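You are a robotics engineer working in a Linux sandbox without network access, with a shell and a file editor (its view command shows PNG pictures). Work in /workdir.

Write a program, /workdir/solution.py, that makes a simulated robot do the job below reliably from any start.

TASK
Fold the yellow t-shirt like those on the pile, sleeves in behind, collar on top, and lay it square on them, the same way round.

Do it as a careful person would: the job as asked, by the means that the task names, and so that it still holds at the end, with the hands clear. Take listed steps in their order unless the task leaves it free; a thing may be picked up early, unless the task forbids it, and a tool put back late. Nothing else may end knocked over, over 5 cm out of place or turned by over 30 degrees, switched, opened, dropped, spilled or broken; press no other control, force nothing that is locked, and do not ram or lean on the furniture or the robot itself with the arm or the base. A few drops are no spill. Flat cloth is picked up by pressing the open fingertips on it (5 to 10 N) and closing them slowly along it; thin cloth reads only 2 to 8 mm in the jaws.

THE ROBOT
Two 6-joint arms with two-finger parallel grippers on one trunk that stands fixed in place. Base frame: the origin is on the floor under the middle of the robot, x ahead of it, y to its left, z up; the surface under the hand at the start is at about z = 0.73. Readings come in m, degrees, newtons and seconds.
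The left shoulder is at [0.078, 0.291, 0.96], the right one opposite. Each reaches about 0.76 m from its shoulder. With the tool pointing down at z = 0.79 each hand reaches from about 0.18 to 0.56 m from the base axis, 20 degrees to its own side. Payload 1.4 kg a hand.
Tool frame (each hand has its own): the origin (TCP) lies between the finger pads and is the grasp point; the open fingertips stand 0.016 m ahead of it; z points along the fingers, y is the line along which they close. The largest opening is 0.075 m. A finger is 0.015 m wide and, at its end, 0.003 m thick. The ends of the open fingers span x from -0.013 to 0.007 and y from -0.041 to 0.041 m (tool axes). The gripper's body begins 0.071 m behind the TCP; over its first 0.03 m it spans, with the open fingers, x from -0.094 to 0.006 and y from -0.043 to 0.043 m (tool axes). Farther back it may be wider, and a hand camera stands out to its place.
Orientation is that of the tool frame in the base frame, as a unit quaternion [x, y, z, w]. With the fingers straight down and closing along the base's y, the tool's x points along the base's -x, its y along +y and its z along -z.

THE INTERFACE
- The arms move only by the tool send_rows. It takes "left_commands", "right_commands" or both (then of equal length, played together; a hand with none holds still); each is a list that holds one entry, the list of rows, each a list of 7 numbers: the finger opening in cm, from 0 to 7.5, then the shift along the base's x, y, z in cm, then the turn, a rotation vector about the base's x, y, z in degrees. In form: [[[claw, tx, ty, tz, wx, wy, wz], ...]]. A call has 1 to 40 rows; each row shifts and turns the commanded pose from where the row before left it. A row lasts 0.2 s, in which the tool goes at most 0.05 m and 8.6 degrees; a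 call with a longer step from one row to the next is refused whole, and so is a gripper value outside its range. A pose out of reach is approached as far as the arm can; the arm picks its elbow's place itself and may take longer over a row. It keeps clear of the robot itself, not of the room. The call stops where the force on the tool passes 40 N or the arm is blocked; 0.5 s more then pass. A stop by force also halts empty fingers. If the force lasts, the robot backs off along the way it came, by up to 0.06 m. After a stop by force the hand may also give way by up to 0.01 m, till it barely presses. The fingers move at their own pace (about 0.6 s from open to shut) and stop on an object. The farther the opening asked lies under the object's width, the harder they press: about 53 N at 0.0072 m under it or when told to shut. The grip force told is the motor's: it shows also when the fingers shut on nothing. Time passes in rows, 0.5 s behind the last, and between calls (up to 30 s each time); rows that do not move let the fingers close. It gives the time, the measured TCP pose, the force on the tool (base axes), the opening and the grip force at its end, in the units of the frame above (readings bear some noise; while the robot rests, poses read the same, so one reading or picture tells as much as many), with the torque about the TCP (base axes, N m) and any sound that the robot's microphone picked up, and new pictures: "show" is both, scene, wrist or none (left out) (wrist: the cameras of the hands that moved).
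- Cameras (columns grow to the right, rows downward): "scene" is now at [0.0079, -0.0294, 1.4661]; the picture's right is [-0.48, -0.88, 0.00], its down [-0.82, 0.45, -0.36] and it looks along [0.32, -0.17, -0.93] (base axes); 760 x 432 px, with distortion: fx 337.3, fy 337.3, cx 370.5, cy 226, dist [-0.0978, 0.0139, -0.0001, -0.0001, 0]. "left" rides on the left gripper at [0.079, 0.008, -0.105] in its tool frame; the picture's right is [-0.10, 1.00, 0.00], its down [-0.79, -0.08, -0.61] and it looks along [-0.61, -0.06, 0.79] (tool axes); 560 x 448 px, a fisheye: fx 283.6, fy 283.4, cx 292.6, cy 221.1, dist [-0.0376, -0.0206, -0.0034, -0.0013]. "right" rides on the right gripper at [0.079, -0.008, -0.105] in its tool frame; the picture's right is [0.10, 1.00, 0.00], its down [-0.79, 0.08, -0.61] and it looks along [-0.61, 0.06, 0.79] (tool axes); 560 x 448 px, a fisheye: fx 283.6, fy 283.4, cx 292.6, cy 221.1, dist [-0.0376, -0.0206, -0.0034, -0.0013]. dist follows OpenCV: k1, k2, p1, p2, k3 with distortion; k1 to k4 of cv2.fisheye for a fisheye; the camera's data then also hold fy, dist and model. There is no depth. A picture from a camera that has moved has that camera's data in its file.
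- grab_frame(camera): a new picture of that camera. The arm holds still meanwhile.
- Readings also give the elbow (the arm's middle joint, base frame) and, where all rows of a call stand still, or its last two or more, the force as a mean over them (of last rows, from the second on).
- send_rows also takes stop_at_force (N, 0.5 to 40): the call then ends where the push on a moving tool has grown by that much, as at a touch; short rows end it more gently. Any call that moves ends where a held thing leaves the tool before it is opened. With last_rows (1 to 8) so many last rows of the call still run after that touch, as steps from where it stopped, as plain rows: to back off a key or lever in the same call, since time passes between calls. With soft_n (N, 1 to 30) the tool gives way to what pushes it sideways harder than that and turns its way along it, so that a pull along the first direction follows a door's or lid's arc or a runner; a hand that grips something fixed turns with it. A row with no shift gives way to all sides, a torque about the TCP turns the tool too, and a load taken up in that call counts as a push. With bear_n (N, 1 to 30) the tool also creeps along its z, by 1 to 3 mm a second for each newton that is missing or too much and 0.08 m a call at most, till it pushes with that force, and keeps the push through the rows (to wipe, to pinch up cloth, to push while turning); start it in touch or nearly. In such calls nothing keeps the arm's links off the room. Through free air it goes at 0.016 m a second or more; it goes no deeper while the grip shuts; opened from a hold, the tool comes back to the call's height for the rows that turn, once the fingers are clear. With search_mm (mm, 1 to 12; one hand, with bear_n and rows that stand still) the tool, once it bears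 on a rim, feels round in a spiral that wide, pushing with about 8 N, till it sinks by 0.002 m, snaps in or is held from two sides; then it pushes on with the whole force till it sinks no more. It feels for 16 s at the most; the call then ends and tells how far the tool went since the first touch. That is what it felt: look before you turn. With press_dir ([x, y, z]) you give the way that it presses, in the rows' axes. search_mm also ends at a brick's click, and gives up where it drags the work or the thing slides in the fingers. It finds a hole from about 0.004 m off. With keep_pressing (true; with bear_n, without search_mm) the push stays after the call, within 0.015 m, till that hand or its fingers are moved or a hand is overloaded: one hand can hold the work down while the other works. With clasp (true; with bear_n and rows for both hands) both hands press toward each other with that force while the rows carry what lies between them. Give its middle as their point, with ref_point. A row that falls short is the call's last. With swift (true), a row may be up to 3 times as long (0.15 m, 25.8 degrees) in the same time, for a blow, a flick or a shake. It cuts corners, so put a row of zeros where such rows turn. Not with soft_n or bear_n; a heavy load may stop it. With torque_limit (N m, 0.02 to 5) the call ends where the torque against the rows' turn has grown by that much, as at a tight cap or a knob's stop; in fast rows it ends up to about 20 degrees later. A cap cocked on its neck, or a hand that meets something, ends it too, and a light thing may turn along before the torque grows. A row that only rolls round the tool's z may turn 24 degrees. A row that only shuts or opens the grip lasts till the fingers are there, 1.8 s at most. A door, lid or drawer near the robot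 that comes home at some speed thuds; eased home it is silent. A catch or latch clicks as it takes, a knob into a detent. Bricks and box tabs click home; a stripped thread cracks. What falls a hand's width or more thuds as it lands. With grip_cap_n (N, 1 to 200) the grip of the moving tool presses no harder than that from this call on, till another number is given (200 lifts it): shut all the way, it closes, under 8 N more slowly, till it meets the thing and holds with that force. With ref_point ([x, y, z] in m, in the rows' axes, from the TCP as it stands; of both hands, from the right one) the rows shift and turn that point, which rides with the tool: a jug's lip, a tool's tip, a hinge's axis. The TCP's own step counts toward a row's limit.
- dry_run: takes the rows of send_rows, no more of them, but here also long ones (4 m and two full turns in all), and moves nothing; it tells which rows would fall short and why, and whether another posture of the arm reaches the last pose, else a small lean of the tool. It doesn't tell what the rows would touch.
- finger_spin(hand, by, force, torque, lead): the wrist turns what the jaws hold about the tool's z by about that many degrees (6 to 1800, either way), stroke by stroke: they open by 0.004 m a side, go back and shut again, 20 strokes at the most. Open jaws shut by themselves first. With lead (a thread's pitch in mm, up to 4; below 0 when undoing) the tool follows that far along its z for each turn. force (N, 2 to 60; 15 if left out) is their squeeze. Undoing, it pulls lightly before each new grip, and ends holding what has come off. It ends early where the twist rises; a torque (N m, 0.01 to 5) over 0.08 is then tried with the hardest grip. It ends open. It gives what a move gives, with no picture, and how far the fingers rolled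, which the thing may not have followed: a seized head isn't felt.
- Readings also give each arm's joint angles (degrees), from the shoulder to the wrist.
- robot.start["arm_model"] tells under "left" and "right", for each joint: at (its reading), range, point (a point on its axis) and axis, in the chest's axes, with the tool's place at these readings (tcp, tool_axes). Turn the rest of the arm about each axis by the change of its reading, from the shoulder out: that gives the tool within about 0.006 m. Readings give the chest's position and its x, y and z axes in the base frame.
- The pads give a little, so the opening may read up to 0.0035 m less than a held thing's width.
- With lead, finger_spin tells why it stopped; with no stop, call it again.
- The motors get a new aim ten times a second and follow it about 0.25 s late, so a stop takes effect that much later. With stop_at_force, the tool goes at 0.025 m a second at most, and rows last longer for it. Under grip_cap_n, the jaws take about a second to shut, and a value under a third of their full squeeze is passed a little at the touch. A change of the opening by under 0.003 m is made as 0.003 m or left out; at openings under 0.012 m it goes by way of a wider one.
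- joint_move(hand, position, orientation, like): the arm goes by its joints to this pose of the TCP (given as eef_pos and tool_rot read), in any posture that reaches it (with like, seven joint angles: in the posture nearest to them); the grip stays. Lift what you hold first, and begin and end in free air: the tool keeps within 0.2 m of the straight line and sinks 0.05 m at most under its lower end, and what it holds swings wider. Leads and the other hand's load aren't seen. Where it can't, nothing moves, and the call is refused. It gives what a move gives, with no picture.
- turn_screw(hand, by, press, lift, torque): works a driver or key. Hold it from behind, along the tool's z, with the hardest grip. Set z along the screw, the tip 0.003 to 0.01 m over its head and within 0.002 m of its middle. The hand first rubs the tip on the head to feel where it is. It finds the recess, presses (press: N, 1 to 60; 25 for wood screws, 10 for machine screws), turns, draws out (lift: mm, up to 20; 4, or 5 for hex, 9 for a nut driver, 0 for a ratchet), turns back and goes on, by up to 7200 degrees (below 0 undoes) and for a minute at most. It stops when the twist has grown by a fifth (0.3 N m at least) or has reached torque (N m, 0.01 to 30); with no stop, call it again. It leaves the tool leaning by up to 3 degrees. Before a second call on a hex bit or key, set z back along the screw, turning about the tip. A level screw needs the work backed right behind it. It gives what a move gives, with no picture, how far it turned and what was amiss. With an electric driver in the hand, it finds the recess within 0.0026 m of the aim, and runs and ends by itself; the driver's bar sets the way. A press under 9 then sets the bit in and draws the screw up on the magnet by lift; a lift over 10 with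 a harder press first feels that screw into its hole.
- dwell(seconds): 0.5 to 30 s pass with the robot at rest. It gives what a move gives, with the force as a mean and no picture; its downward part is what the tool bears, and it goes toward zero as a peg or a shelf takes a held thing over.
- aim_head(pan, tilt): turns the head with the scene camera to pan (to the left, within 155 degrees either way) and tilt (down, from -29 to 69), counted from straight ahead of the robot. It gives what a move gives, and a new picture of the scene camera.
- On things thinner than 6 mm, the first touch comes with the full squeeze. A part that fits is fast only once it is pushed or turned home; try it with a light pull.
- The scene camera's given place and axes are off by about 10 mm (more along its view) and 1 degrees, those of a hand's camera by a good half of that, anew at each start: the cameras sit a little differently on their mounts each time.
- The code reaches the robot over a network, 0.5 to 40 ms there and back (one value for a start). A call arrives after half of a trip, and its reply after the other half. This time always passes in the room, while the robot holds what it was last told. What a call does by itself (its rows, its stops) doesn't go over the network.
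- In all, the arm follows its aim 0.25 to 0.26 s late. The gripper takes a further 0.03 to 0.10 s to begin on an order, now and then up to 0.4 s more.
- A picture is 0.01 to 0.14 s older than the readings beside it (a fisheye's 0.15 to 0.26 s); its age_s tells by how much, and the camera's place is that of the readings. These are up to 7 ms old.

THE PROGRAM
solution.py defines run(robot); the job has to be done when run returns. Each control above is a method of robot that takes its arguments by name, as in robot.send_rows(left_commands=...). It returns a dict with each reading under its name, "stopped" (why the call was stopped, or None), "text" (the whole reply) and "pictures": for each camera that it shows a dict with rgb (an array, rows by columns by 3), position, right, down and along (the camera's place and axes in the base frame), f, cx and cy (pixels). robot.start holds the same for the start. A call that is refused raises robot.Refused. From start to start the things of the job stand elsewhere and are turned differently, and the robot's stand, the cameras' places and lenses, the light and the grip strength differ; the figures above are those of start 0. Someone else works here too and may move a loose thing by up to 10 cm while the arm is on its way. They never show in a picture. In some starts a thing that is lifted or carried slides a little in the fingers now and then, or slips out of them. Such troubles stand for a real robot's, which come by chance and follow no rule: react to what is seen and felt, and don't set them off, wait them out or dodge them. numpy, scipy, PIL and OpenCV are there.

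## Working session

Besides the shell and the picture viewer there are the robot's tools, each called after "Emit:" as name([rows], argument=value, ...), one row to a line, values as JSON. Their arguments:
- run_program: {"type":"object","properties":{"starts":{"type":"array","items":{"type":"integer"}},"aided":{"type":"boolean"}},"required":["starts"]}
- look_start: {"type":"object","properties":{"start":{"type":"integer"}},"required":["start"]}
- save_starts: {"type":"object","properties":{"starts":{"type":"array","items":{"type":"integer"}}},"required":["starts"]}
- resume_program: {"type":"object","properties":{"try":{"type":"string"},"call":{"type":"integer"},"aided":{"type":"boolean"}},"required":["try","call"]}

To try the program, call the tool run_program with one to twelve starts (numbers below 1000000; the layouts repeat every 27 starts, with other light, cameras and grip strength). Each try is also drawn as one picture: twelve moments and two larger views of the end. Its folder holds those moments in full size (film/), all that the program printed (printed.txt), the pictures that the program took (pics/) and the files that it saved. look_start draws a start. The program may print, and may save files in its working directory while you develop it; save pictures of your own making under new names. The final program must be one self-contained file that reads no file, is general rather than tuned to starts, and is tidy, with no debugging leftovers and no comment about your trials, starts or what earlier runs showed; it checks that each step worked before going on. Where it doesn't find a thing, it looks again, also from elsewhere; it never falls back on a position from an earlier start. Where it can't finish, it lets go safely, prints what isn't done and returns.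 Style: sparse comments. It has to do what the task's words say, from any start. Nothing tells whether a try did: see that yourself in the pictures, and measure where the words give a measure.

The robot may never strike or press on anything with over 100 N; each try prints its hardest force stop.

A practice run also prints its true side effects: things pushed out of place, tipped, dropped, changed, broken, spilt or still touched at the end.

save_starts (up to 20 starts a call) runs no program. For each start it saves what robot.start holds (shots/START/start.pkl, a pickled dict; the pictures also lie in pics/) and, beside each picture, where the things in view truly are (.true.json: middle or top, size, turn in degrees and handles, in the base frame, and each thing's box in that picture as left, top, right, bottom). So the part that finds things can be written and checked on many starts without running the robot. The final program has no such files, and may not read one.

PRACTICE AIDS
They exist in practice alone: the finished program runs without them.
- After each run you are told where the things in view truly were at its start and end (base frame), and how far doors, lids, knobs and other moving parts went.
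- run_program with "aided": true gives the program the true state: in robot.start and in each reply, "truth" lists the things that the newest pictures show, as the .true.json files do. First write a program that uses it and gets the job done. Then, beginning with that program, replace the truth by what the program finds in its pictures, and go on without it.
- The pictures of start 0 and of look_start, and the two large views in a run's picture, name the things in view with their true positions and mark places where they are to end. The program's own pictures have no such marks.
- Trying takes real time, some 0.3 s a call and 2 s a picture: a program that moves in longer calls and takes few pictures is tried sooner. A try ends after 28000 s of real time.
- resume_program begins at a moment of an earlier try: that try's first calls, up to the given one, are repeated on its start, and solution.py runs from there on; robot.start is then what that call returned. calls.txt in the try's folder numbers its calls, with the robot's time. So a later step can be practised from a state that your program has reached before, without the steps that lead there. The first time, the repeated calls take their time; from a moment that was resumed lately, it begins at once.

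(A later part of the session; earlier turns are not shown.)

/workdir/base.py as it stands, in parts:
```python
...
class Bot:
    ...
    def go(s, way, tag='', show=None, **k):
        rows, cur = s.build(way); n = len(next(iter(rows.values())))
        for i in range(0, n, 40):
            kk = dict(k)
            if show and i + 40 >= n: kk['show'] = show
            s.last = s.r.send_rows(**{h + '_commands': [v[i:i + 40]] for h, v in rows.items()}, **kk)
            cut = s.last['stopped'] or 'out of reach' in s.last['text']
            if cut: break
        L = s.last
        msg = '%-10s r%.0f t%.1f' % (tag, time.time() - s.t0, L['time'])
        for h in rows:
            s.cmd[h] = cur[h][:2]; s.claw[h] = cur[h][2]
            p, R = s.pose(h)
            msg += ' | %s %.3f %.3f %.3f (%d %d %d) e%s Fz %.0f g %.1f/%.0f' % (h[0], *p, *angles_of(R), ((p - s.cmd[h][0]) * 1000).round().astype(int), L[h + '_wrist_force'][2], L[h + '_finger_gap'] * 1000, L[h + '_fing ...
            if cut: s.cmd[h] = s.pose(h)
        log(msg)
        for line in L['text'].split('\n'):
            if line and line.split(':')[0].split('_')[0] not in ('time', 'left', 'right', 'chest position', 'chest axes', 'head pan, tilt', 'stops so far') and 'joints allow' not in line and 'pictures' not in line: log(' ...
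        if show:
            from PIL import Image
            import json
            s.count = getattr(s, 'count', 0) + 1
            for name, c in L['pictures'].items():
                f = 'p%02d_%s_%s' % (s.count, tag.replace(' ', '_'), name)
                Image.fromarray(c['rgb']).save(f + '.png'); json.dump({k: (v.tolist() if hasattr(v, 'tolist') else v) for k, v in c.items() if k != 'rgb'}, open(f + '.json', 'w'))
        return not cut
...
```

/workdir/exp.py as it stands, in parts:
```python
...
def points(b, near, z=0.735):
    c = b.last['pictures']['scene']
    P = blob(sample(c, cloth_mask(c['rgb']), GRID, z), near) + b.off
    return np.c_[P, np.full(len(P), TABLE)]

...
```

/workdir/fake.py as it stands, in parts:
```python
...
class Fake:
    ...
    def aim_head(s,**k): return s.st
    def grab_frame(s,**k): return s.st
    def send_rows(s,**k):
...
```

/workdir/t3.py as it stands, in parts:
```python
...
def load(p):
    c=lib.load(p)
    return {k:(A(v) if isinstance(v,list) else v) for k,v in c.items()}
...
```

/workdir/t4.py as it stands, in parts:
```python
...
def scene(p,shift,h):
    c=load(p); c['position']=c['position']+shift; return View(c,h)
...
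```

View /workdir/v/a.png

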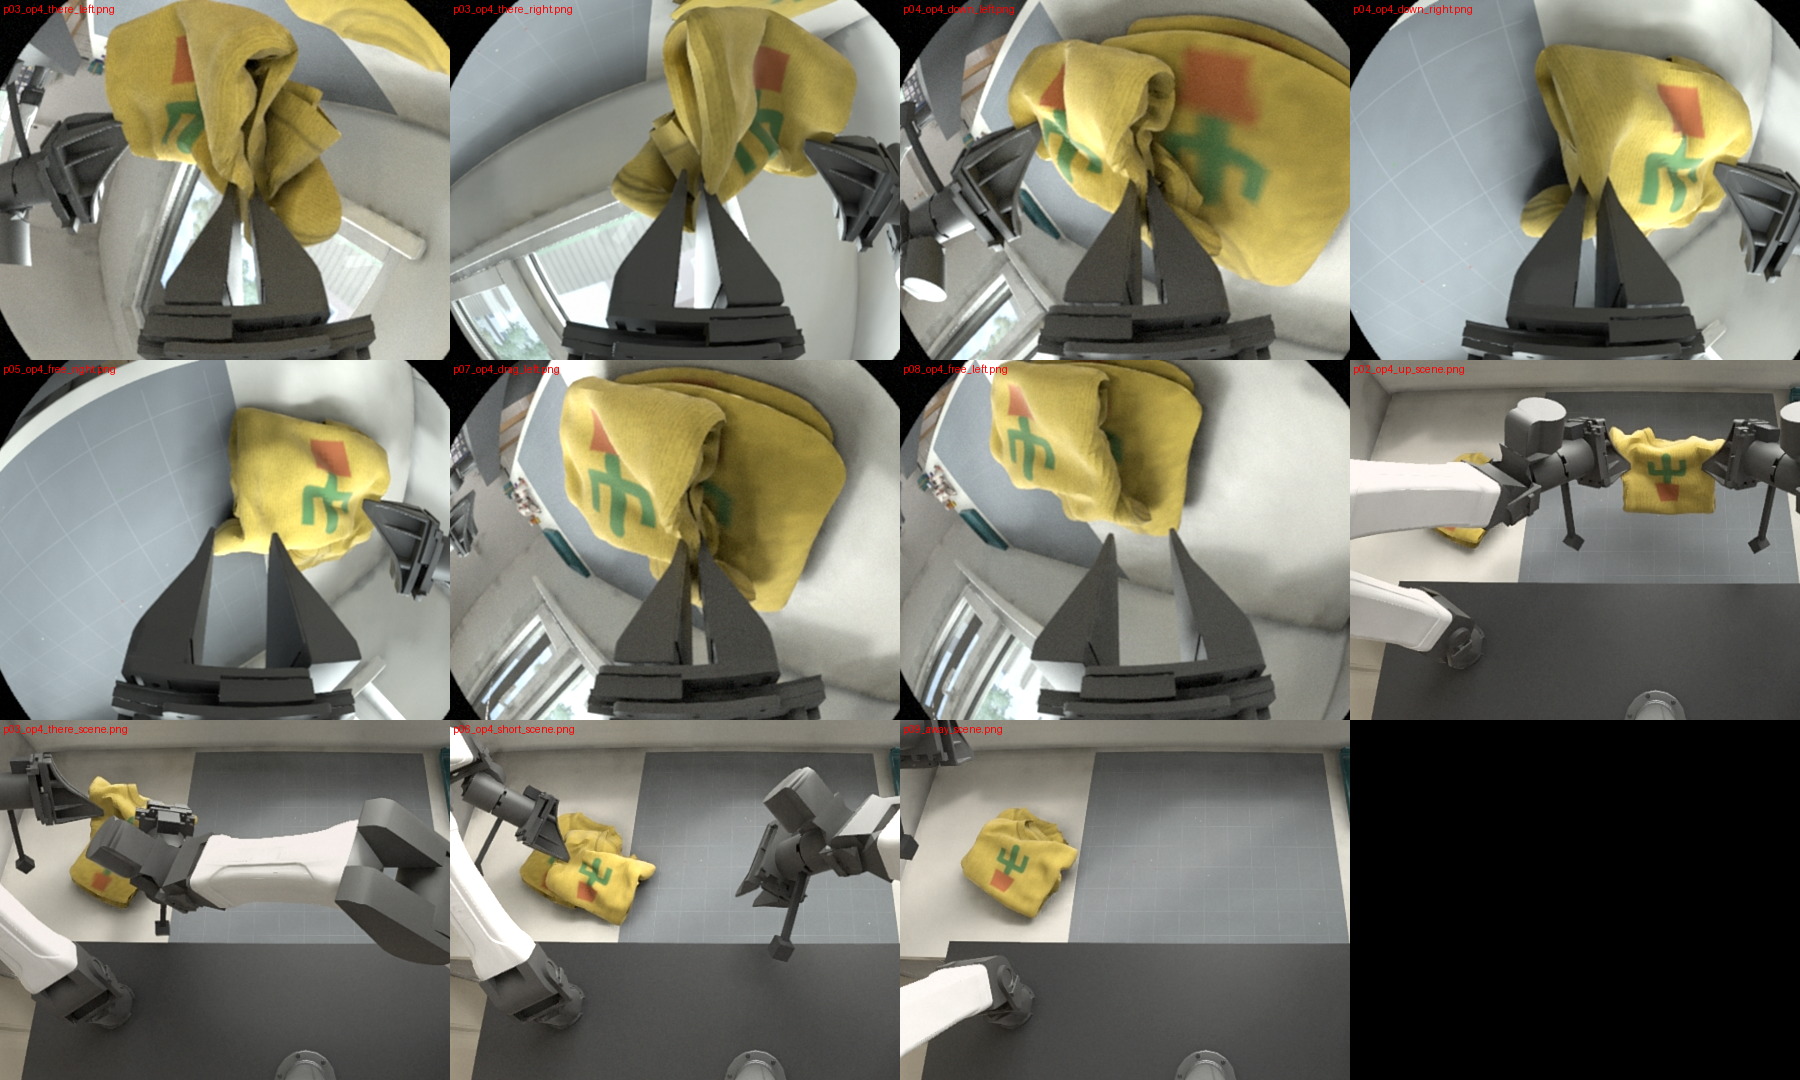

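```bash
cd /workdir; mkdir -p old; cp base.py kin.py exp.py old/; mkdir -p src; cat > src/1_head.py <<'E'
"""Folds the flat t-shirt (sides under, then the lower half under) and lays it on the pile."""
import cv2
import numpy as np
from scipy.ndimage import binary_fill_holes, map_coordinates
from scipy.optimize import least_squares
from scipy.spatial.transform import Rotation as Rot

A = np.array
UP = A([0, 0, 1.0])
SIDE = {'left': 1, 'right': -1}
TABLE = 0.73
PILE_HEIGHT = 0.041
TIP = A([0.004, 0, 0.016])


class Unfinished(Exception):
    pass


class Again(Unfinished):
    pass


def unit(a):
    return A([np.cos(np.radians(a)), np.sin(np.radians(a)), 0])


def heading_of(d):
    return np.degrees(np.arctan2(d[1], d[0]))


def dot(a, b):
    return (a * b).sum(-1, keepdims=True)


def other(hand):
    return 'left' if hand == 'right' else 'right'


def turn(angles):
    """(yaw, tilt, lean): tilt points the fingers ahead along yaw, lean to the left of it."""
    a = np.asarray(angles, float)
    return Rot.from_euler('ZXY', a[..., [0, 2, 1]] * [1, 1, -1] + [0, 0, 180], degrees=True)


def angles_of(R):
    e = (R * turn((0, 0, 0)).inv()).as_euler('ZXY', degrees=True)
    return A([e[0], -e[2], e[1]])


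class Frame:
    """A place and heading on the table: u runs toward the collar, v to the left of that."""

    def __init__(self, origin, heading):
        self.origin, self.heading = A([*origin[:2], TABLE]), heading
        self.e, self.n = unit(heading), unit(heading + 90)

    def at(self, u, v=0.0, z=0.0):
        return self.origin + self.e * u + self.n * v + UP * z

    def local(self, P):
        return (P[..., :2] - self.origin[:2]) @ A([self.e[:2], self.n[:2]]).T

    def moved(self, u, v=0.0, angle=0.0):
        return Frame(self.at(u, v), self.heading + angle)


E
cat > src/2_kin.py <<'E'
# ---------------------------------------------------------------- the arms' shape and reach

SHELL = A([[x, y, z, 0.004] for x in (-0.092, 0.004) for y in (-0.052, 0.052) for z in (-0.073, -0.101)]
          + [[0.079 + a, b, -0.105 + c, 0.004] for a in (-0.015, 0.015) for b in (-0.015, 0.015) for c in (-0.015, 0.015)]
          + [[-0.06, 0, -0.045, 0.006], [-0.03, 0, -0.02, 0.006], [-0.044, 0, -0.125, 0.033]])
HAND_BALLS = A([[-0.06, -0.025, -0.09, 0.022], [-0.06, 0.025, -0.09, 0.022], [-0.02, -0.02, -0.084, 0.022],
                [-0.02, 0.02, -0.084, 0.022], [-0.047, 0, -0.135, 0.027], [0.079, 0, -0.11, 0.018],
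                [0.04, 0, -0.118, 0.008], [-0.02, 0, -0.035, 0.02], [0, 0, 0, 0.015]])
WRIST_BALLS = A([[0.005, 0.009, 0.031], [0.07, 0.021, 0.032], [0.074, -0.009, 0.03], [0.012, 0.078, 0.037],
                 [0.009, 0.056, 0.045]])
FORE_BALLS = A([[0.008, 0, 0.044], [0.049, 0, 0.03], [0.09, 0.02, 0.033], [0.13, 0.035, 0.038], [0.17, 0.04, 0.04],
                [0.21, 0.04, 0.04], [0.252, 0, 0.05]])
RADII = np.r_[HAND_BALLS[:, 3], WRIST_BALLS[:, 2], FORE_BALLS[:, 2], 0.07, 0.05, 0.045, 0.045]
UPPER, FORE, WRIST = 0.264, 0.2521, 0.0739


def chain(hand, tip, M):
    """Joint places, joint axes and joint overshoots of an arm, for tool axes M (n, 3, 3)."""
    base = A([0.06, 0.3 * SIDE[hand], 0.96])
    wrist = tip - M @ (TIP + [0.044, 0, 0.1675])
    er = (wrist - base) * [1, 1, 0]
    er /= np.sqrt(dot(er, er))
    z = M[..., 2]
    pitch = np.arctan2(dot(z, er), z[:, 2:]) % (2 * np.pi)
    fore = wrist - WRIST * (np.sin(pitch) * er + np.cos(pitch) * UP)
    r, h = dot(fore - base, er) - 0.02, fore[:, 2:] - base[2]
    span = np.hypot(r, h)
    bend = np.arccos(np.clip((span ** 2 - UPPER ** 2 - FORE ** 2) / (2 * UPPER * FORE), -1, 1))
    q2 = np.arctan2(r, h) - np.arctan2(FORE * np.sin(bend), UPPER + FORE * np.cos(bend))
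    q4 = np.degrees(pitch - q2 - bend) - 13.74
    out = np.sin(pitch) * UP - np.cos(pitch) * er
    q6 = np.degrees(np.arctan2(dot(M[..., 1], out), -dot(M[..., 0], out)))
    shoulder = base + 0.02 * er
    elbow = shoulder + UPPER * (np.sin(q2) * er + np.cos(q2) * UP)
    across = np.cross(UP, er)
    places = np.stack([base + 0 * er, shoulder, elbow, fore, wrist, wrist], 1)
    axes = np.stack([UP + 0 * er, across, across, across, out, z], 1)
    return places, axes, np.hstack([span - 0.497, 0.15 - span, 0.002 * (abs(q4) - 82), 0.002 * (abs(q6) - 112)])


def give(hand, tip, angles):
    """How far the soft joints let the tip go for each newton pushing it up."""
    places, axes, _ = chain(hand, tip, turn([angles]).as_matrix())
    J = np.cross(axes[0], tip - places[0])
    return (J.T / [80, 80, 80, 30, 30, 30]) @ J[:, 2]


def arm_balls(hand, tip, M):
    places, axes, joints = chain(hand, tip, M)
    shoulder, elbow, fore, wrist = (places[:, i, None] for i in range(1, 5))
    along = (elbow - fore) / FORE
    balls = [tip + (HAND_BALLS[:, :3] - TIP) @ M.transpose(0, 2, 1),
             wrist + WRIST_BALLS[:, :1] * axes[:, 4, None] + WRIST_BALLS[:, 1:2] * (fore - wrist) / WRIST,
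             fore + FORE_BALLS[:, :1] * along + FORE_BALLS[:, 1:2] * np.cross(axes[:, 2, None], along),
             shoulder + (elbow - shoulder) * A([[0], [0.25], [0.5], [0.75]])]
    return np.hstack(balls), joints


def outside(*gaps):
    g = np.stack(gaps)
    return np.sqrt((np.maximum(g, 0) ** 2).sum(0)) + np.minimum(g.max(0), 0)


class Stop:
    """A point of a path: fingertip places on the map, tool angles and opening (cm) by hand."""

    def __init__(self, tips, angles=None, claw=None, step=0.04, rows=1):
        self.tips, self.angles, self.step, self.rows = tips, angles or {}, step, rows
        self.claw = claw if isinstance(claw, dict) else {} if claw is None else dict.fromkeys(tips, claw)


class Room:
    """What the arms have to keep clear of: table, walls, sill, stand, pile and each other."""

    def __init__(self, drift, wall, pile):
        self.drift, self.wall, self.pile, self.pile_height = drift, wall, pile, PILE_HEIGHT
        self.side = max(0.58, pile.origin[1] + 0.25)

    def strain(self, tips, angles):
        """Overshoots (m) of reach and clearance for angles (n, hands, 3)."""
        over, arms = [], []
        for i, (hand, tip) in enumerate(tips.items()):
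            M = turn(angles[:, i]).as_matrix()
            tip = tip - self.drift[hand]
            balls, joints = arm_balls(hand, tip, M)
            arms.append(balls)
            P = np.hstack([tip + (SHELL[:, :3] - TIP) @ M.transpose(0, 2, 1), balls[:, 9:15]])
            x, y, z = np.moveaxis(P, -1, 0)
            stand = np.minimum(outside(x - 0.165, z - 0.865, 0.79 - z), outside(np.hypot(x - 0.06, abs(y) - 0.3) - 0.068, z - 1.02))
            P = P + self.drift[hand]
            x, y, z = np.moveaxis(P, -1, 0)
            u, v = np.moveaxis(abs(self.pile.local(P)), -1, 0)
            gaps = [np.where(np.arange(P.shape[1]) < 16, z - TABLE, 1), self.wall - x, self.side - y, stand,
                    outside(self.wall - 0.062 - x, abs(z - 0.915) - 0.02), outside(u - 0.105, v - 0.095, z - TABLE - self.pile_height)]
            over += [joints, 0.012 - (np.stack(gaps, 1) - np.r_[SHELL[:, 3], RADII[9:15] + 0.003]).min(2)]
        if len(arms) == 2:
            apart = np.linalg.norm(arms[0][:, :, None] - arms[1][:, None], axis=3) - RADII[:, None] - RADII
            over.append(0.036 - apart.min((1, 2))[:, None])
        return np.hstack(over)

    def postures(self, stop, stiff=(1.5, 1, 1), guess=None):
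        """The angles nearest to the stop's that are in reach and clear, their overshoot and their cost."""
        hands = list(stop.tips)
        wish = A([stop.angles[h] for h in hands], float).ravel()
        weight = A([stiff[h] if isinstance(stiff, dict) else stiff for h in hands]).ravel()

        def cost(X):
            over = self.strain(stop.tips, X.reshape(len(X), -1, 3))
            return np.hstack([(X - wish) * weight, 8000 * np.maximum(over, 0)])

        def slope(x):
            c = cost(np.vstack([x, x + 0.05 * np.eye(len(x))]))
            return (c[1:] - c[0]).T / 0.05

        first = A([{**stop.angles, **(guess or {})}[h] for h in hands], float).ravel()
        best = None
        for k in ([0, 0, 0], [0, 20, 0], [0, -12, 0], [25, 10, 0], [-25, 10, 0]):
            fit = least_squares(lambda x: cost(x[None])[0], first + np.tile(k, len(hands)), slope, max_nfev=25, xtol=1e-3, ftol=1e-3)
            if best is None or fit.cost < best.cost:
                best = fit
            if best.fun[len(wish):].max() < 12:
                break
        return dict(zip(hands, best.x.reshape(-1, 3))), best.fun[len(wish):].max() / 8000, best.cost

    def route(self, stops, stiff=(1.5, 1, 1), guess=None):
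        for stop in stops:
            stop.angles = guess = self.postures(stop, stiff, guess)[0]
        return stops


class Arms:
    """Plays paths as rows. A hand's drift is its fingertips' place on the map less their reading."""

    def __init__(self, robot):
        self.robot, self.last = robot, robot.start
        self.aim = {h: self.read(h) for h in SIDE}
        self.claw = {h: min(7.5, 100 * self.gap(h)) for h in SIDE}
        self.drift = {h: np.zeros(3) for h in SIDE}

    def read(self, hand):
        R = Rot.from_quat(self.last[hand + '_tool_rot'])
        return A(self.last[hand + '_eef_pos']) + R.apply(TIP), R

    def gap(self, hand):
        return self.last[hand + '_finger_gap']

    def tip(self, hand):
        return self.aim[hand][0] + self.drift[hand]

    def angles(self, hands=SIDE):
        return {h: angles_of(self.aim[h][1]) for h in hands}

    def rows(self, stops):
        now = {h: (*self.aim[h], self.claw[h]) for h in SIDE if any(h in s.tips for s in stops)}
        rows = {h: [] for h in now}
        for stop in stops:
            goal = {h: (stop.tips[h] - self.drift[h] if h in stop.tips else p, turn(stop.angles[h]) if h in stop.angles else R,
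                        stop.claw.get(h, claw)) for h, (p, R, claw) in now.items()}
            spins = {h: (goal[h][1] * now[h][1].inv()).as_rotvec(degrees=True) for h in now}
            n = int(np.ceil(max(stop.rows, *(np.linalg.norm(goal[h][0] - now[h][0]) / stop.step for h in now),
                                *(np.linalg.norm(spins[h]) / 8 for h in now))))
            for h, (p, R, claw) in now.items():
                f = np.arange(n + 1)[:, None] / n
                tcp = p + (goal[h][0] - p) * f - (Rot.from_rotvec(spins[h] * f, degrees=True) * R).apply(TIP)
                claws = np.clip(claw + (goal[h][2] - claw) * f[1:], 0, 7.5)
                rows[h] += np.hstack([claws, 100 * np.diff(tcp, axis=0), np.tile(spins[h] / n, (n, 1))]).tolist()
            now = goal
        return rows, now

    def go(self, stops, show=None):
        """True if the whole path was played."""
        rows, end = self.rows(stops)
        count = len(next(iter(rows.values())))
        for i in range(0, count, 40):
            extra = {'show': show} if show and i + 40 >= count else {}
            self.last = self.robot.send_rows(**{h + '_commands': [r[i:i + 40]] for h, r in rows.items()}, **extra)
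            cut = bool(self.last['stopped']) or 'out of reach' in self.last['text']
            if cut:
                break
        for h in rows:
            self.aim[h], self.claw[h] = self.read(h) if cut else end[h][:2], end[h][2]
        return not cut


E
cat > src/3_see.py <<'E'
# ---------------------------------------------------------------- seeing

RES = 0.002
ORIGIN = A([0.08, -0.56])
GRID = ORIGIN + RES * np.stack(np.mgrid[:370, :660], -1)
HALF = [(0, 0.1505), (0.232, 0.15), (0.217, 0.187), (0.299, 0.238), (0.323, 0.2), (0.347, 0.157), (0.361, 0.122),
        (0.382, 0.069), (0.397, 0.051), (0.387, 0.031), (0.384, 0.012)]
OUTLINE = HALF + [(u, -v) for u, v in HALF[::-1]]
LENGTH, PRINT = 0.397, 0.269


def axes_of(cam):
    return A([cam['right'], cam['down'], cam['along']])


def project(cam, P):
    x, y, z = np.moveaxis((P - cam['position']) @ axes_of(cam).T, -1, 0)
    k = cam['dist']
    if cam['model'] == 'fisheye':
        r = np.hypot(x, y) + 1e-12
        t = np.arctan2(r, z)
        scale = t * np.polyval([*k[3::-1], 1], t * t) / r
    else:
        z = np.maximum(z, 0.05)
        scale = np.polyval([k[4], k[1], k[0], 1], np.minimum((x * x + y * y) / z ** 2, 3)) / z
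    return np.stack([cam['f'] * x * scale + cam['cx'], cam['fy'] * y * scale + cam['cy']], -1)


def fisheye_rays(cam, pixels):
    p = (pixels - [cam['cx'], cam['cy']]) / [cam['f'], cam['fy']]
    r = t = np.sqrt(dot(p, p)) + 1e-9
    for _ in range(8):
        t = r / np.polyval([*cam['dist'][3::-1], 1], np.minimum(t * t, 1.3))
    return np.hstack([p / r * np.sin(t), np.cos(t)]) @ axes_of(cam)


def morph(mask, kind, size):
    return cv2.morphologyEx(mask.astype('u1'), kind, np.ones((size, size), 'u1')) > 0


def colours(rgb):
    """Masks of the cloth, and of the green and red parts of its print."""
    r, g, b = np.moveaxis(cv2.GaussianBlur(np.ascontiguousarray(rgb), (0, 0), 0.7).astype('f4'), -1, 0)
    top = np.maximum(r, g) + 12
    yellow = (np.minimum(r, g) - b) / top > 0.3
    inside = morph(yellow, cv2.MORPH_CLOSE, rgb.shape[0] // 5 | 1)
    green = inside & ((g - r) / top > 0.13) & ((g - b) / top > 0.14)
    red = inside & ((r - g) / top > 0.34) & ((r - b) / top > 0.45)
    return morph(yellow | green | red, cv2.MORPH_CLOSE, 3), green, red


def pieces(mask, least):
    count, label, stats, _ = cv2.connectedComponentsWithStats(mask.astype('u1'))
    return [label == i for i in range(1, count) if stats[i, cv2.CC_STAT_AREA] * RES ** 2 > least]


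def border(mask):
    """Places (row, column) half way between the pixels of a mask and their neighbours outside it."""
    return np.vstack([np.argwhere(mask[1:] != mask[:-1]) + [0.5, 0], np.argwhere(mask[:, 1:] != mask[:, :-1]) + [0, 0.5]])


def distance_field(mask):
    outer, inner = (cv2.distanceTransform(m.astype('u1'), cv2.DIST_L2, 0) for m in (~mask, mask))
    field = np.where(mask, 0.5 - inner, np.minimum(outer, 200) - 0.5) * RES
    return lambda P: map_coordinates(field, ((P[:, :2] - ORIGIN) / RES).T, order=1, mode='nearest')


def drawn(shirt):
    corners = (A([shirt.at(u, v)[:2] for u, v in OUTLINE]) - ORIGIN)[:, ::-1] / RES
    return cv2.fillPoly(np.zeros(GRID.shape[:2], 'u1'), [np.round(corners * 16).astype('i4')], 1, shift=4) > 0


class Layer:
    """Edges on the map that a hand camera's edges of the same colour mask are matched with."""

    def __init__(self, colour, mask, height, blur, trusted=None):
        self.colour, self.field, self.z, self.blur = colour, distance_field(mask), TABLE + height, blur
        self.trusted = trusted or (lambda P: True)


class View:
    """The scene picture as seen from straight above, true for things of the given height."""

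    def __init__(self, cam, height):
        self.height = height
        pixels = project(cam, np.dstack([GRID, np.full(GRID.shape[:2], TABLE + height)])).astype('f4')
        self.rgb = cv2.remap(np.ascontiguousarray(cam['rgb']), pixels[..., 0], pixels[..., 1], cv2.INTER_CUBIC)
        self.cloth, self.green, self.red = colours(self.rgb)

    def prints(self):
        """A frame for each print in view, at the middle of its green part."""
        pots = [GRID[m].mean(0) for m in pieces(self.red, 2e-4)]
        found = []
        for m in pieces(morph(self.green, cv2.MORPH_DILATE, 3), 8e-4):
            plant = GRID[m & self.green].mean(0)
            pot = min(pots, key=lambda p: np.linalg.norm(p - plant), default=plant)
            if 0.025 < np.linalg.norm(plant - pot) < 0.07:
                found.append(Frame(plant, heading_of(plant - pot)))
        return found

    def garment(self, mark):
        """The cloth that bears this print."""
        cell = tuple(np.round((mark.origin[:2] - ORIGIN) / RES).astype(int))
        for m in pieces(morph(self.cloth, cv2.MORPH_OPEN, 3), 0.01):
            m = binary_fill_holes(m)
            if m[cell]:
                return m
        raise Again('no cloth is seen round the print')

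    def sides(self, frame, mask, rows):
        """The left and right edges (v) of the cloth at these places along it (u)."""
        u, v = frame.local(GRID[mask]).T
        bands = [v[abs(u - row) < 0.004] for row in rows]
        return A([(b.max(), b.min()) if len(b) else (0, 0) for b in bands])

    def straightened(self, mark, mask, first, last):
        """The print's frame, set on the line midway between the cloth's sides."""
        rows = np.linspace(first, last, 15)
        middle = self.sides(mark, mask, rows).mean(1)
        i, j = np.triu_indices(len(rows), 3)
        slope = np.median((middle[j] - middle[i]) / (rows[j] - rows[i]))
        return mark.moved(0, np.median(middle - slope * rows), np.degrees(slope))

    def print_layers(self, blur):
        return [Layer(1, self.green, self.height, blur), Layer(2, self.red, self.height, blur)]

    def wall(self, shirt):
        """The mat's far edge shows where the wall begins."""
        collar = shirt.at(LENGTH)
        level = np.log(np.median(self.rgb[:, abs(GRID[0, :, 1] - collar[1]) < 0.17, 0], 1) + 8.0)
        x, rise = GRID[2:-2, 0, 0], level[4:] - level[:-4]
        edges = x[(x > collar[0] + 0.006) & (x < collar[0] + 0.25) & (rise > 0.13)]
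        return (edges[0] if len(edges) else collar[0]) + 0.017

    def flat_shirt(self, mark, folded=0):
        """The frame of a flat shirt (origin at the hem), the share of its outline that agrees, and its scale."""
        def open_part(uv):
            return (uv[:, 0] > 0.06) & (abs(uv[:, 1]) < 0.27) & (uv[:, 1] * folded < 0.045)

        model, frame = Frame((0.3, 0), 0), mark.moved(-PRINT)
        field = distance_field(drawn(model))
        P = ORIGIN + RES * border(self.garment(mark))
        P = P[open_part(frame.local(P))]

        def misses(x):
            return np.r_[field(Frame(x[:2], x[2]).local(P) / x[3] + model.origin[:2]), (x[3] - 1) * (5 if folded else 0.2)]

        x = [*frame.origin[:2], frame.heading, 1]
        for scale in (0.01, 0.003):
            x = least_squares(misses, x, loss='soft_l1' if scale > 0.005 else 'cauchy', f_scale=scale, x_scale=[0.01, 0.01, 2, 0.02]).x
        frame = Frame(x[:2], x[2]).moved((x[3] - 1) * PRINT)
        rim = ORIGIN + RES * border(drawn(frame))
        return frame, np.mean(abs(distance_field(self.cloth)(rim[open_part(frame.local(rim))])) < 0.012), x[3]


def finger_ends(tip, R, gap):
    return tip + R.apply([[0.003, s * (gap / 2 + 0.0015), 0] for s in (-1, 1)])


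def lens_shift(cam, tip, R, gap):
    """The hand camera's true place less its given one (tool axes), from the dark fingertips against the cloth."""
    red = cv2.GaussianBlur(np.ascontiguousarray(cam['rgb']), (0, 0), 0.6)[..., 0].astype('f4')
    ends, seen = finger_ends(tip, R, gap), []
    for col, row in np.round(project(cam, ends)).astype(int):
        patch = red[row - 45:row + 55, col - 45:col + 46]
        dark = patch < 0.5 * (np.percentile(patch[:12], 30) + np.percentile(patch[-15:], 10))
        label = cv2.connectedComponents(dark.astype('u1'))[1]
        finger = np.argwhere(label == np.bincount(label[-1], dark[-1]).argmax())
        top = finger[:, 0].min()
        if top < 3:
            return None
        seen.append([col - 45 + finger[finger[:, 0] < top + 3, 1].mean(), row - 45 + top])
    rays = fisheye_rays(cam, A(seen))
    across = np.eye(3) - rays[:, :, None] * rays[:, None]
    shift = R.inv().apply(np.linalg.solve(across.sum(0), np.einsum('nij,nj->i', across, ends)) - cam['position'])
    return shift if np.linalg.norm(shift) < 0.035 else None


def locate(cam, tip, R, gap, layers, prior):
    """The fingertips' place on the map less their reading, and the share of the picture's edges that agree."""
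    masks = colours(cam['rgb'])
    ends = project(cam, finger_ends(tip, R, gap))
    middle, span = ends.mean(0), abs(ends[1, 0] - ends[0, 0]) / 2
    sets = []
    for layer in layers:
        pixels = border(masks[layer.colour])[::5, ::-1]
        right, down = (pixels - middle).T
        free = ((down < -12) | (abs(right) > span + 25 + 0.8 * down)) & (down < 110)
        free &= np.hypot(pixels[:, 0] - cam['cx'], pixels[:, 1] - cam['cy']) < 0.93 * cam['f']
        rays = fisheye_rays(cam, pixels[free])
        reach = (layer.z - cam['position'][2]) / np.minimum(rays[:, 2], -1e-3)
        P = cam['position'] + prior + rays * reach[:, None]
        keep = (reach < 0.35) & (rays[:, 2] < -0.25) & (abs(layer.field(P)) < 0.1) & layer.trusted(P)
        sets.append((rays[keep], layer, np.hypot(layer.blur, 0.007 * reach[keep] / rays[keep, 2])))
    count = sum(len(rays) for rays, *_ in sets)
    if count < 25:
        return prior, 0.0

    def misses(x):
        spin = Rot.from_rotvec(x[3:]).as_matrix()
        eye, out = tip + x[:3] + spin @ (cam['position'] - tip), []
        for rays, layer, blur in sets:
            rays = rays @ spin.T
            out.append(layer.field(eye + rays * (layer.z - eye[2]) / np.minimum(rays[:, 2:], -0.05)) / blur)
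        return np.concatenate(out)

    spread = A([0.02, 0.02, 0.003, 0.05, 0.05, 0.06])
    x = start = np.r_[prior, 0, 0, 0]
    for wide in (8, 3, 1.2):
        def cost(x):
            m = misses(x)
            return np.r_[np.sign(m) * wide * np.sqrt(np.log1p((m / wide) ** 2) * 25 / count), (x - start) / spread]

        x = least_squares(cost, x, x_scale=spread, max_nfev=25, xtol=1e-4, ftol=1e-4).x
    locate.info = x, count  # DEBUG
    return x[:3] * [1, 1, 0], np.mean(abs(misses(x)) < 1.5)


E
cat > src/4_job.py <<'E'
# ---------------------------------------------------------------- the job

PARK = Stop({h: A([0.36, 0.33 * s, 1.08]) for h, s in SIDE.items()}, dict.fromkeys(SIDE, (0, 50, 0)))
UPRIGHT, LOOSE, CARRYING = (1.5, 1, 30), (1.5, 1, 1), (2, 0.7, 0.5)
OPENING = 4.0
PINCHED, GATHERED = 0.0022, 0.0055


class Job:
    crease = {'far': 0.08, 'near': 0.083}
    fold, grip, depth = 0.185, 0.279, 0.04
    ahead, lift, behind = 0.0, 0.15, 0.15
    touch, end = 0.05, -0.033

    def __init__(self, robot):
        self.robot, self.arms = robot, Arms(robot)
        self.eye, self.lens = np.zeros(3), {h: np.zeros(3) for h in SIDE}
        self.room = self.scene = self.mark = self.home = None
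        self.wary = True

    # ---- looking

    def look(self):
        """Parks the hands out of the way and takes a scene picture."""
        if not self.arms.go([PARK], 'scene'):
            self.arms.go([Stop({h: self.arms.tip(h) + [-0.02, 0.03 * s, 0.02] for h, s in SIDE.items()}), PARK])
            self.arms.last = self.robot.grab_frame(camera='scene')
        self.scene = self.arms.last['pictures']['scene']

    def view(self, height):
        return View(dict(self.scene, position=self.scene['position'] + self.eye), height)

    def survey(self):
        """Finds the shirt, the pile and the wall; the shirt's size sets the scene camera's distance right."""
        self.robot.aim_head(pan=0, tilt=69)
        self.look()
        view = self.view(0.003)
        fits = [(*view.flat_shirt(mark), mark) for mark in view.prints()]
        if len(fits) < 2 or max(f[1] for f in fits) < 0.6:
            raise Again('the flat shirt and the pile are not both seen')
        shirt, _, scale, self.mark = max(fits, key=lambda f: f[1])
        self.eye += (self.scene['position'] - shirt.at(PRINT)) * (1 / scale - 1)
        view = self.view(0.003)
        shirt = view.flat_shirt(self.find(view))[0]
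        self.home = self.find_pile(~morph(drawn(shirt), cv2.MORPH_DILATE, 25))[0]
        self.room = Room(self.arms.drift, view.wall(shirt), self.home)

    def find(self, view):
        """The print of the shirt being folded."""
        marks = view.prints()
        if self.room and len(marks) > 1:
            marks.remove(min(marks, key=lambda m: np.linalg.norm(m.origin - self.room.pile.origin)))
        mark = min(marks, key=lambda m: np.linalg.norm(m.origin - self.mark.origin), default=None)
        if mark is None or np.linalg.norm(mark.origin - self.mark.origin) > 0.3:
            raise Again("the shirt's print is not seen")
        self.mark = mark
        return mark

    def find_pile(self, where=True):
        """The pile's frame (origin in its middle) and its layers."""
        view = self.view(PILE_HEIGHT - 0.002)
        mark = max(view.prints(), key=lambda m: np.linalg.norm(m.origin - self.mark.origin), default=self.mark)
        if np.linalg.norm(mark.origin - self.mark.origin) < 0.12:
            raise Again('the pile is not seen')
        mask = view.garment(mark) & where & (np.linalg.norm(mark.local(GRID), axis=2) < 0.16)
        frame = view.straightened(mark, mask, -0.035, 0.075)
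        far = np.percentile(frame.local(GRID[mask])[:, 0], 99.7)
        return frame.moved(far - 0.085), view.print_layers(0.002) + [Layer(0, mask, view.height, 0.012)]

    def picture(self, hand):
        cam = self.arms.last['pictures'].get(hand) or self.robot.grab_frame(camera=hand)['pictures'][hand]
        return cam, *self.arms.read(hand), self.arms.gap(hand)

    def correct(self, hands, layers, most=0.04):
        """Sets the hands' drift from their cameras, which also shows whether the cloth is still where it was seen."""
        for hand in hands:
            cam, tip, R, gap = self.picture(hand)
            cam = dict(cam, position=cam['position'] + R.apply(self.lens[hand]))
            drift, share = locate(cam, tip, R, gap, layers, self.arms.drift[hand])
            note('locate', hand, drift - self.arms.drift[hand], share)  # DEBUG
            if share > 0.55 and np.linalg.norm(drift - self.arms.drift[hand]) < most:
                self.arms.drift[hand] = drift + (tip - self.arms.aim[hand][0]) * [0.6, 0.6, 0]
            elif self.wary:
                raise Again('the cloth is not where it was seen')

    def flat_layers(self, view, shirt, folded):
        def open_side(P):
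            return shirt.local(P)[:, 1] * folded < 0.02

        return [Layer(0, drawn(shirt), 0.004, 0.002, open_side)] + view.print_layers(0.003)

    def calibrate(self):
        """Holds the fingers over plain cloth, to see where they are for their cameras and on the map."""
        view = self.view(0.003)
        shirt = view.flat_shirt(self.find(view))[0]
        todo = list(SIDE)
        for u, v, z in ((0.08, 0.095, 0.06), (0.12, 0.09, 0.035)):
            stop = Stop({h: shirt.at(u, v * s, z) for h, s in SIDE.items()}, dict.fromkeys(SIDE, (shirt.heading, 0, 0)), 5.0)
            self.arms.go(self.room.route([stop]), 'wrist')
            for hand in list(todo):
                shift = lens_shift(*self.picture(hand))
                if shift is not None:
                    self.lens[hand] = shift
                    todo.remove(hand)
            if not todo:
                break
        note('lens', self.lens)  # DEBUG
        self.correct(SIDE, self.flat_layers(view, shirt, 0), 0.06)

    # ---- gripping

    def pinch(self, tips, angles):
        """Presses the open fingers on the cloth and closes them slowly along it."""
        todo = list(tips)
        for attempt in range(3):
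            touch = {h: tips[h] + UP * 0.004 + unit(angles[h][0]) * 0.003 * attempt for h in todo}
            deep = {h: touch[h] - give(h, tips[h], angles[h]) * (8 + 3 * attempt) for h in todo}
            path = [Stop(touch, angles, rows=2), Stop(deep, rows=2)]
            path += [Stop({h: deep[h] - UP * 0.0015 * (i % 2 == 0) for h in todo}, claw=claw)
                     for i, claw in enumerate(np.linspace(OPENING, 1.3, 7)[1:])]
            self.arms.go(path + [Stop({h: deep[h] - UP * 0.003 for h in todo}, claw=0)])
            todo = [h for h in todo if not PINCHED < self.arms.gap(h) < 0.02]
            if not todo:
                return
            self.arms.go([Stop({h: deep[h] for h in todo}, claw=OPENING, rows=3), Stop({h: touch[h] + UP * 0.015 for h in todo}, rows=2)])
        raise Again('the fingers do not take the cloth')

    def holding(self, least=0.0015):
        return all(self.arms.gap(h) > least for h in SIDE)

    def let_go(self, way=0.0):
        """Opens the fingers and draws them up and apart."""
        tips, angles = {h: self.arms.tip(h) + way for h in SIDE}, self.arms.angles()
        back = {h: A([min(0, self.room.wall - 0.13 - tips[h][0]), 0, 0]) for h in SIDE}
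        opening = Stop({h: tips[h] + UP * 0.002 for h in SIDE}, claw={h: max(3.0, self.arms.claw[h]) for h in SIDE}, rows=3)
        self.arms.go([opening] + self.room.route([
            Stop({h: tips[h] + UP * 0.035 + back[h] * 0.4 for h in SIDE}, angles, rows=2),
            Stop({h: tips[h] + [0, 0.1 * s, 0.08] + back[h] for h, s in SIDE.items()}, angles)], guess=angles))

    # ---- the sides

    def span(self, shirt, side, far):
        """Where along a crease the hands can grip it, between the stand and the sill."""
        x, slope = shirt.at(0, side * 0.08)[0], shirt.e[0]
        return {'near': np.clip((0.236 + self.arms.drift[other(far)][0] - x) / slope, 0.024, 0.06),
                'far': np.clip((self.room.wall - 0.088 - x) / slope, 0.328, 0.352)}

    def crease_stop(self, shirt, side, far, span, v=0.0, z=0.0, **options):
        roles = {far: 'far', other(far): 'near'}
        tips = {h: shirt.at(span[r], side * (self.crease[r] + v), z) for h, r in roles.items()}
        return Stop(tips, {h: (shirt.heading, 32 if r == 'far' else -8, 0) for h, r in roles.items()}, **options)

    def crease_postures(self, shirt, side, far):
        """The far hand's angles for its pinch, both hands' for the near one's, and their cost."""
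        stop = self.crease_stop(shirt, side, far, self.span(shirt, side, far))
        first, _, cost = self.room.postures(Stop({far: stop.tips[far]}, stop.angles), UPRIGHT)
        stop.tips[far] = stop.tips[far] + UP * 0.014
        both, _, more = self.room.postures(stop, {far: (1.5, 1, 0.6), other(far): UPRIGHT})
        return first, both, cost + more

    def best_hand(self, shirt, side):
        return min((self.crease_postures(shirt, side, far)[2], far) for far in SIDE)

    def first_side(self, shirt):
        """The side to begin with, and where that fold should leave the shirt for the other side's."""
        options, middle = [], shirt.at(0.19)
        for side in (1, -1):
            y = side * max(side * middle[1] + 0.015, 0)
            if side > 0:
                y = max(middle[1] + 0.015, min(y, self.room.pile.origin[1] - 0.29))
            shift = abs(y - middle[1])
            slack = np.degrees((shift - 0.015) / 0.17)
            x = np.clip(min(0.42, self.room.wall - 0.24) - middle[0], -0.25 * shift, 0.25 * shift)
            x = min(x, 0) if x < 0 and middle[0] > self.room.wall - 0.24 else max(x, 0)
            goal = Frame((middle[0] + x, y), shirt.heading - np.clip(shirt.heading, -slack, slack)).moved(-0.19)
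            options.append((self.best_hand(shirt, side)[0] + self.best_hand(goal, -side)[0] + 1500 * shift, side, goal))
        note('sides', [(int(o[0]), o[1]) for o in options])  # DEBUG
        return min(options, key=lambda o: o[0])[1:]

    def take_crease(self, shirt, side, far, layers):
        near, arms, room = other(far), self.arms, self.room
        span = self.span(shirt, side, far)
        tips = self.crease_stop(shirt, side, far, span).tips
        first, both, _ = self.crease_postures(shirt, side, far)
        aside = {far: tips[far] + [-0.04, 0.02 * SIDE[far], 0.06], near: tips[near] + [0.01, 0.13 * SIDE[near], 0.075]}
        arms.go(room.route([Stop(aside, {**both, **first}, OPENING)], (1.5, 1, 3)), 'wrist')
        self.correct([far], layers)
        arms.go([Stop({far: tips[far] + UP * 0.02}, first, rows=3)], 'wrist')
        self.correct([far], layers)
        self.pinch({far: tips[far]}, first)
        arms.go([Stop({far: tips[far] + UP * 0.014, near: tips[near] + [0.005, 0.08 * SIDE[near], 0.055]}, both, rows=3),
                 Stop({near: tips[near] + UP * 0.025}, step=0.03)], 'wrist')
        self.correct([near], layers[:1])
        self.pinch({near: tips[near]}, {near: both[near]})
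        return span

    def fold_side(self, folded):
        """Lifts the shirt along a crease till the side hangs free, and lays it down again over that side."""
        view = self.view(0.003)
        shirt = view.flat_shirt(self.find(view), folded)[0]
        side, goal = (-folded, shirt.moved(0, -folded * 0.008)) if folded else self.first_side(shirt)
        far = self.best_hand(shirt, side)[1]
        note('side', side, far, shirt.origin, shirt.heading, goal.origin, goal.heading)  # DEBUG
        span = self.take_crease(shirt, side, far, self.flat_layers(view, shirt, folded))
        span = {'near': span['near'] - 0.002, 'far': span['far'] + 0.002}
        top = 0.148 if folded else 0.158
        start, peak = self.crease_stop(shirt, side, far, span), self.crease_stop(goal, side, far, span, -top, top)
        rise = [Stop({h: p + (peak.tips[h] - p) * [f ** 1.3, f ** 1.3, f] for h, p in start.tips.items()}, peak.angles, step=0.025,
                     rows=3 if f < 0.3 else 1) for f in (0.2, 0.45, 0.7, 1)]
        fall = [self.crease_stop(goal, side, far, span, v, z, step=0.017) for v, z in (
            (0.012 - top, top - 0.004), (0.035 - top, top - 0.022), (-0.075, 0.085), (-0.035, 0.045), (-0.008, 0.02), (0, 0.012))]
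        self.room.route(rise + fall, guess=self.arms.angles())
        if not (self.arms.go(rise) and self.holding()):
            self.arms.go(rise[::-1])
            raise Again('the shirt slipped from the fingers')
        self.arms.go(fall)
        self.let_go(goal.n * side * 0.008)
        self.look()
        return side

    # ---- the lower half

    def fold_half(self):
        """Lifts the middle of the strip and lays the chest over the lower half."""
        view = self.view(0.008)
        mark = self.find(view)
        mask = view.garment(mark)
        strip = view.straightened(mark, mask, -0.22, 0.07).moved(self.fold - PRINT)
        note('strip', strip.origin, strip.heading, view.sides(strip, mask, [-0.17, -0.09, 0, 0.09, 0.16]))  # DEBUG
        edges = dict(zip(SIDE, np.median(view.sides(strip, mask, [-0.015, 0, 0.015]), 0)))

        def stop(u, z, apart=0.0, **options):
            tips = {h: strip.at(u, edges[h] + s * (apart - 0.022), z) for h, s in SIDE.items()}
            return Stop(tips, {h: (strip.heading - 90 * s, 28, 0) for h, s in SIDE.items()}, **options)

        angles = self.room.postures(stop(0, 0), UPRIGHT)[0]
        self.arms.go(self.room.route([stop(0, 0.1, 0.07, claw=OPENING)], guess=angles) + [Stop(stop(0, 0.035).tips, angles)], 'wrist')
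        self.correct(SIDE, view.print_layers(0.003) + [Layer(0, mask, view.height, 0.004)])
        self.pinch(stop(0, 0).tips, angles)
        x = [p[0] for p in stop(0, 0).tips.values()]
        ahead, lift = min(self.ahead, self.room.wall - 0.11 - max(x)), self.lift
        behind = min(self.behind, min(x) - max(d[0] for d in self.arms.drift.values()) - 0.225)
        rise = [stop(0, 0.03, rows=3), stop(0.3 * ahead, 0.65 * lift, step=0.02), stop(0.7 * ahead, 0.93 * lift, step=0.02), stop(ahead + 0.005, lift, step=0.02)]
        fall = [stop(ahead - 0.02, lift - 0.01, step=0.015), stop(0.03 - behind, 0.05, step=0.02), stop(-behind, 0.02, step=0.015)]
        self.room.route(rise + fall, guess=angles)
        if not (self.arms.go(rise) and self.holding()):
            self.arms.go(rise[::-1])
            raise Again('the shirt slipped from the fingers')
        self.arms.go(fall)
        self.let_go(-strip.e * 0.008)
        self.look()

    # ---- the pile

    def carry_stop(self, frame, u, z, half, lean=35, **options):
        tips = {h: frame.at(u, s * half, z) for h, s in SIDE.items()}
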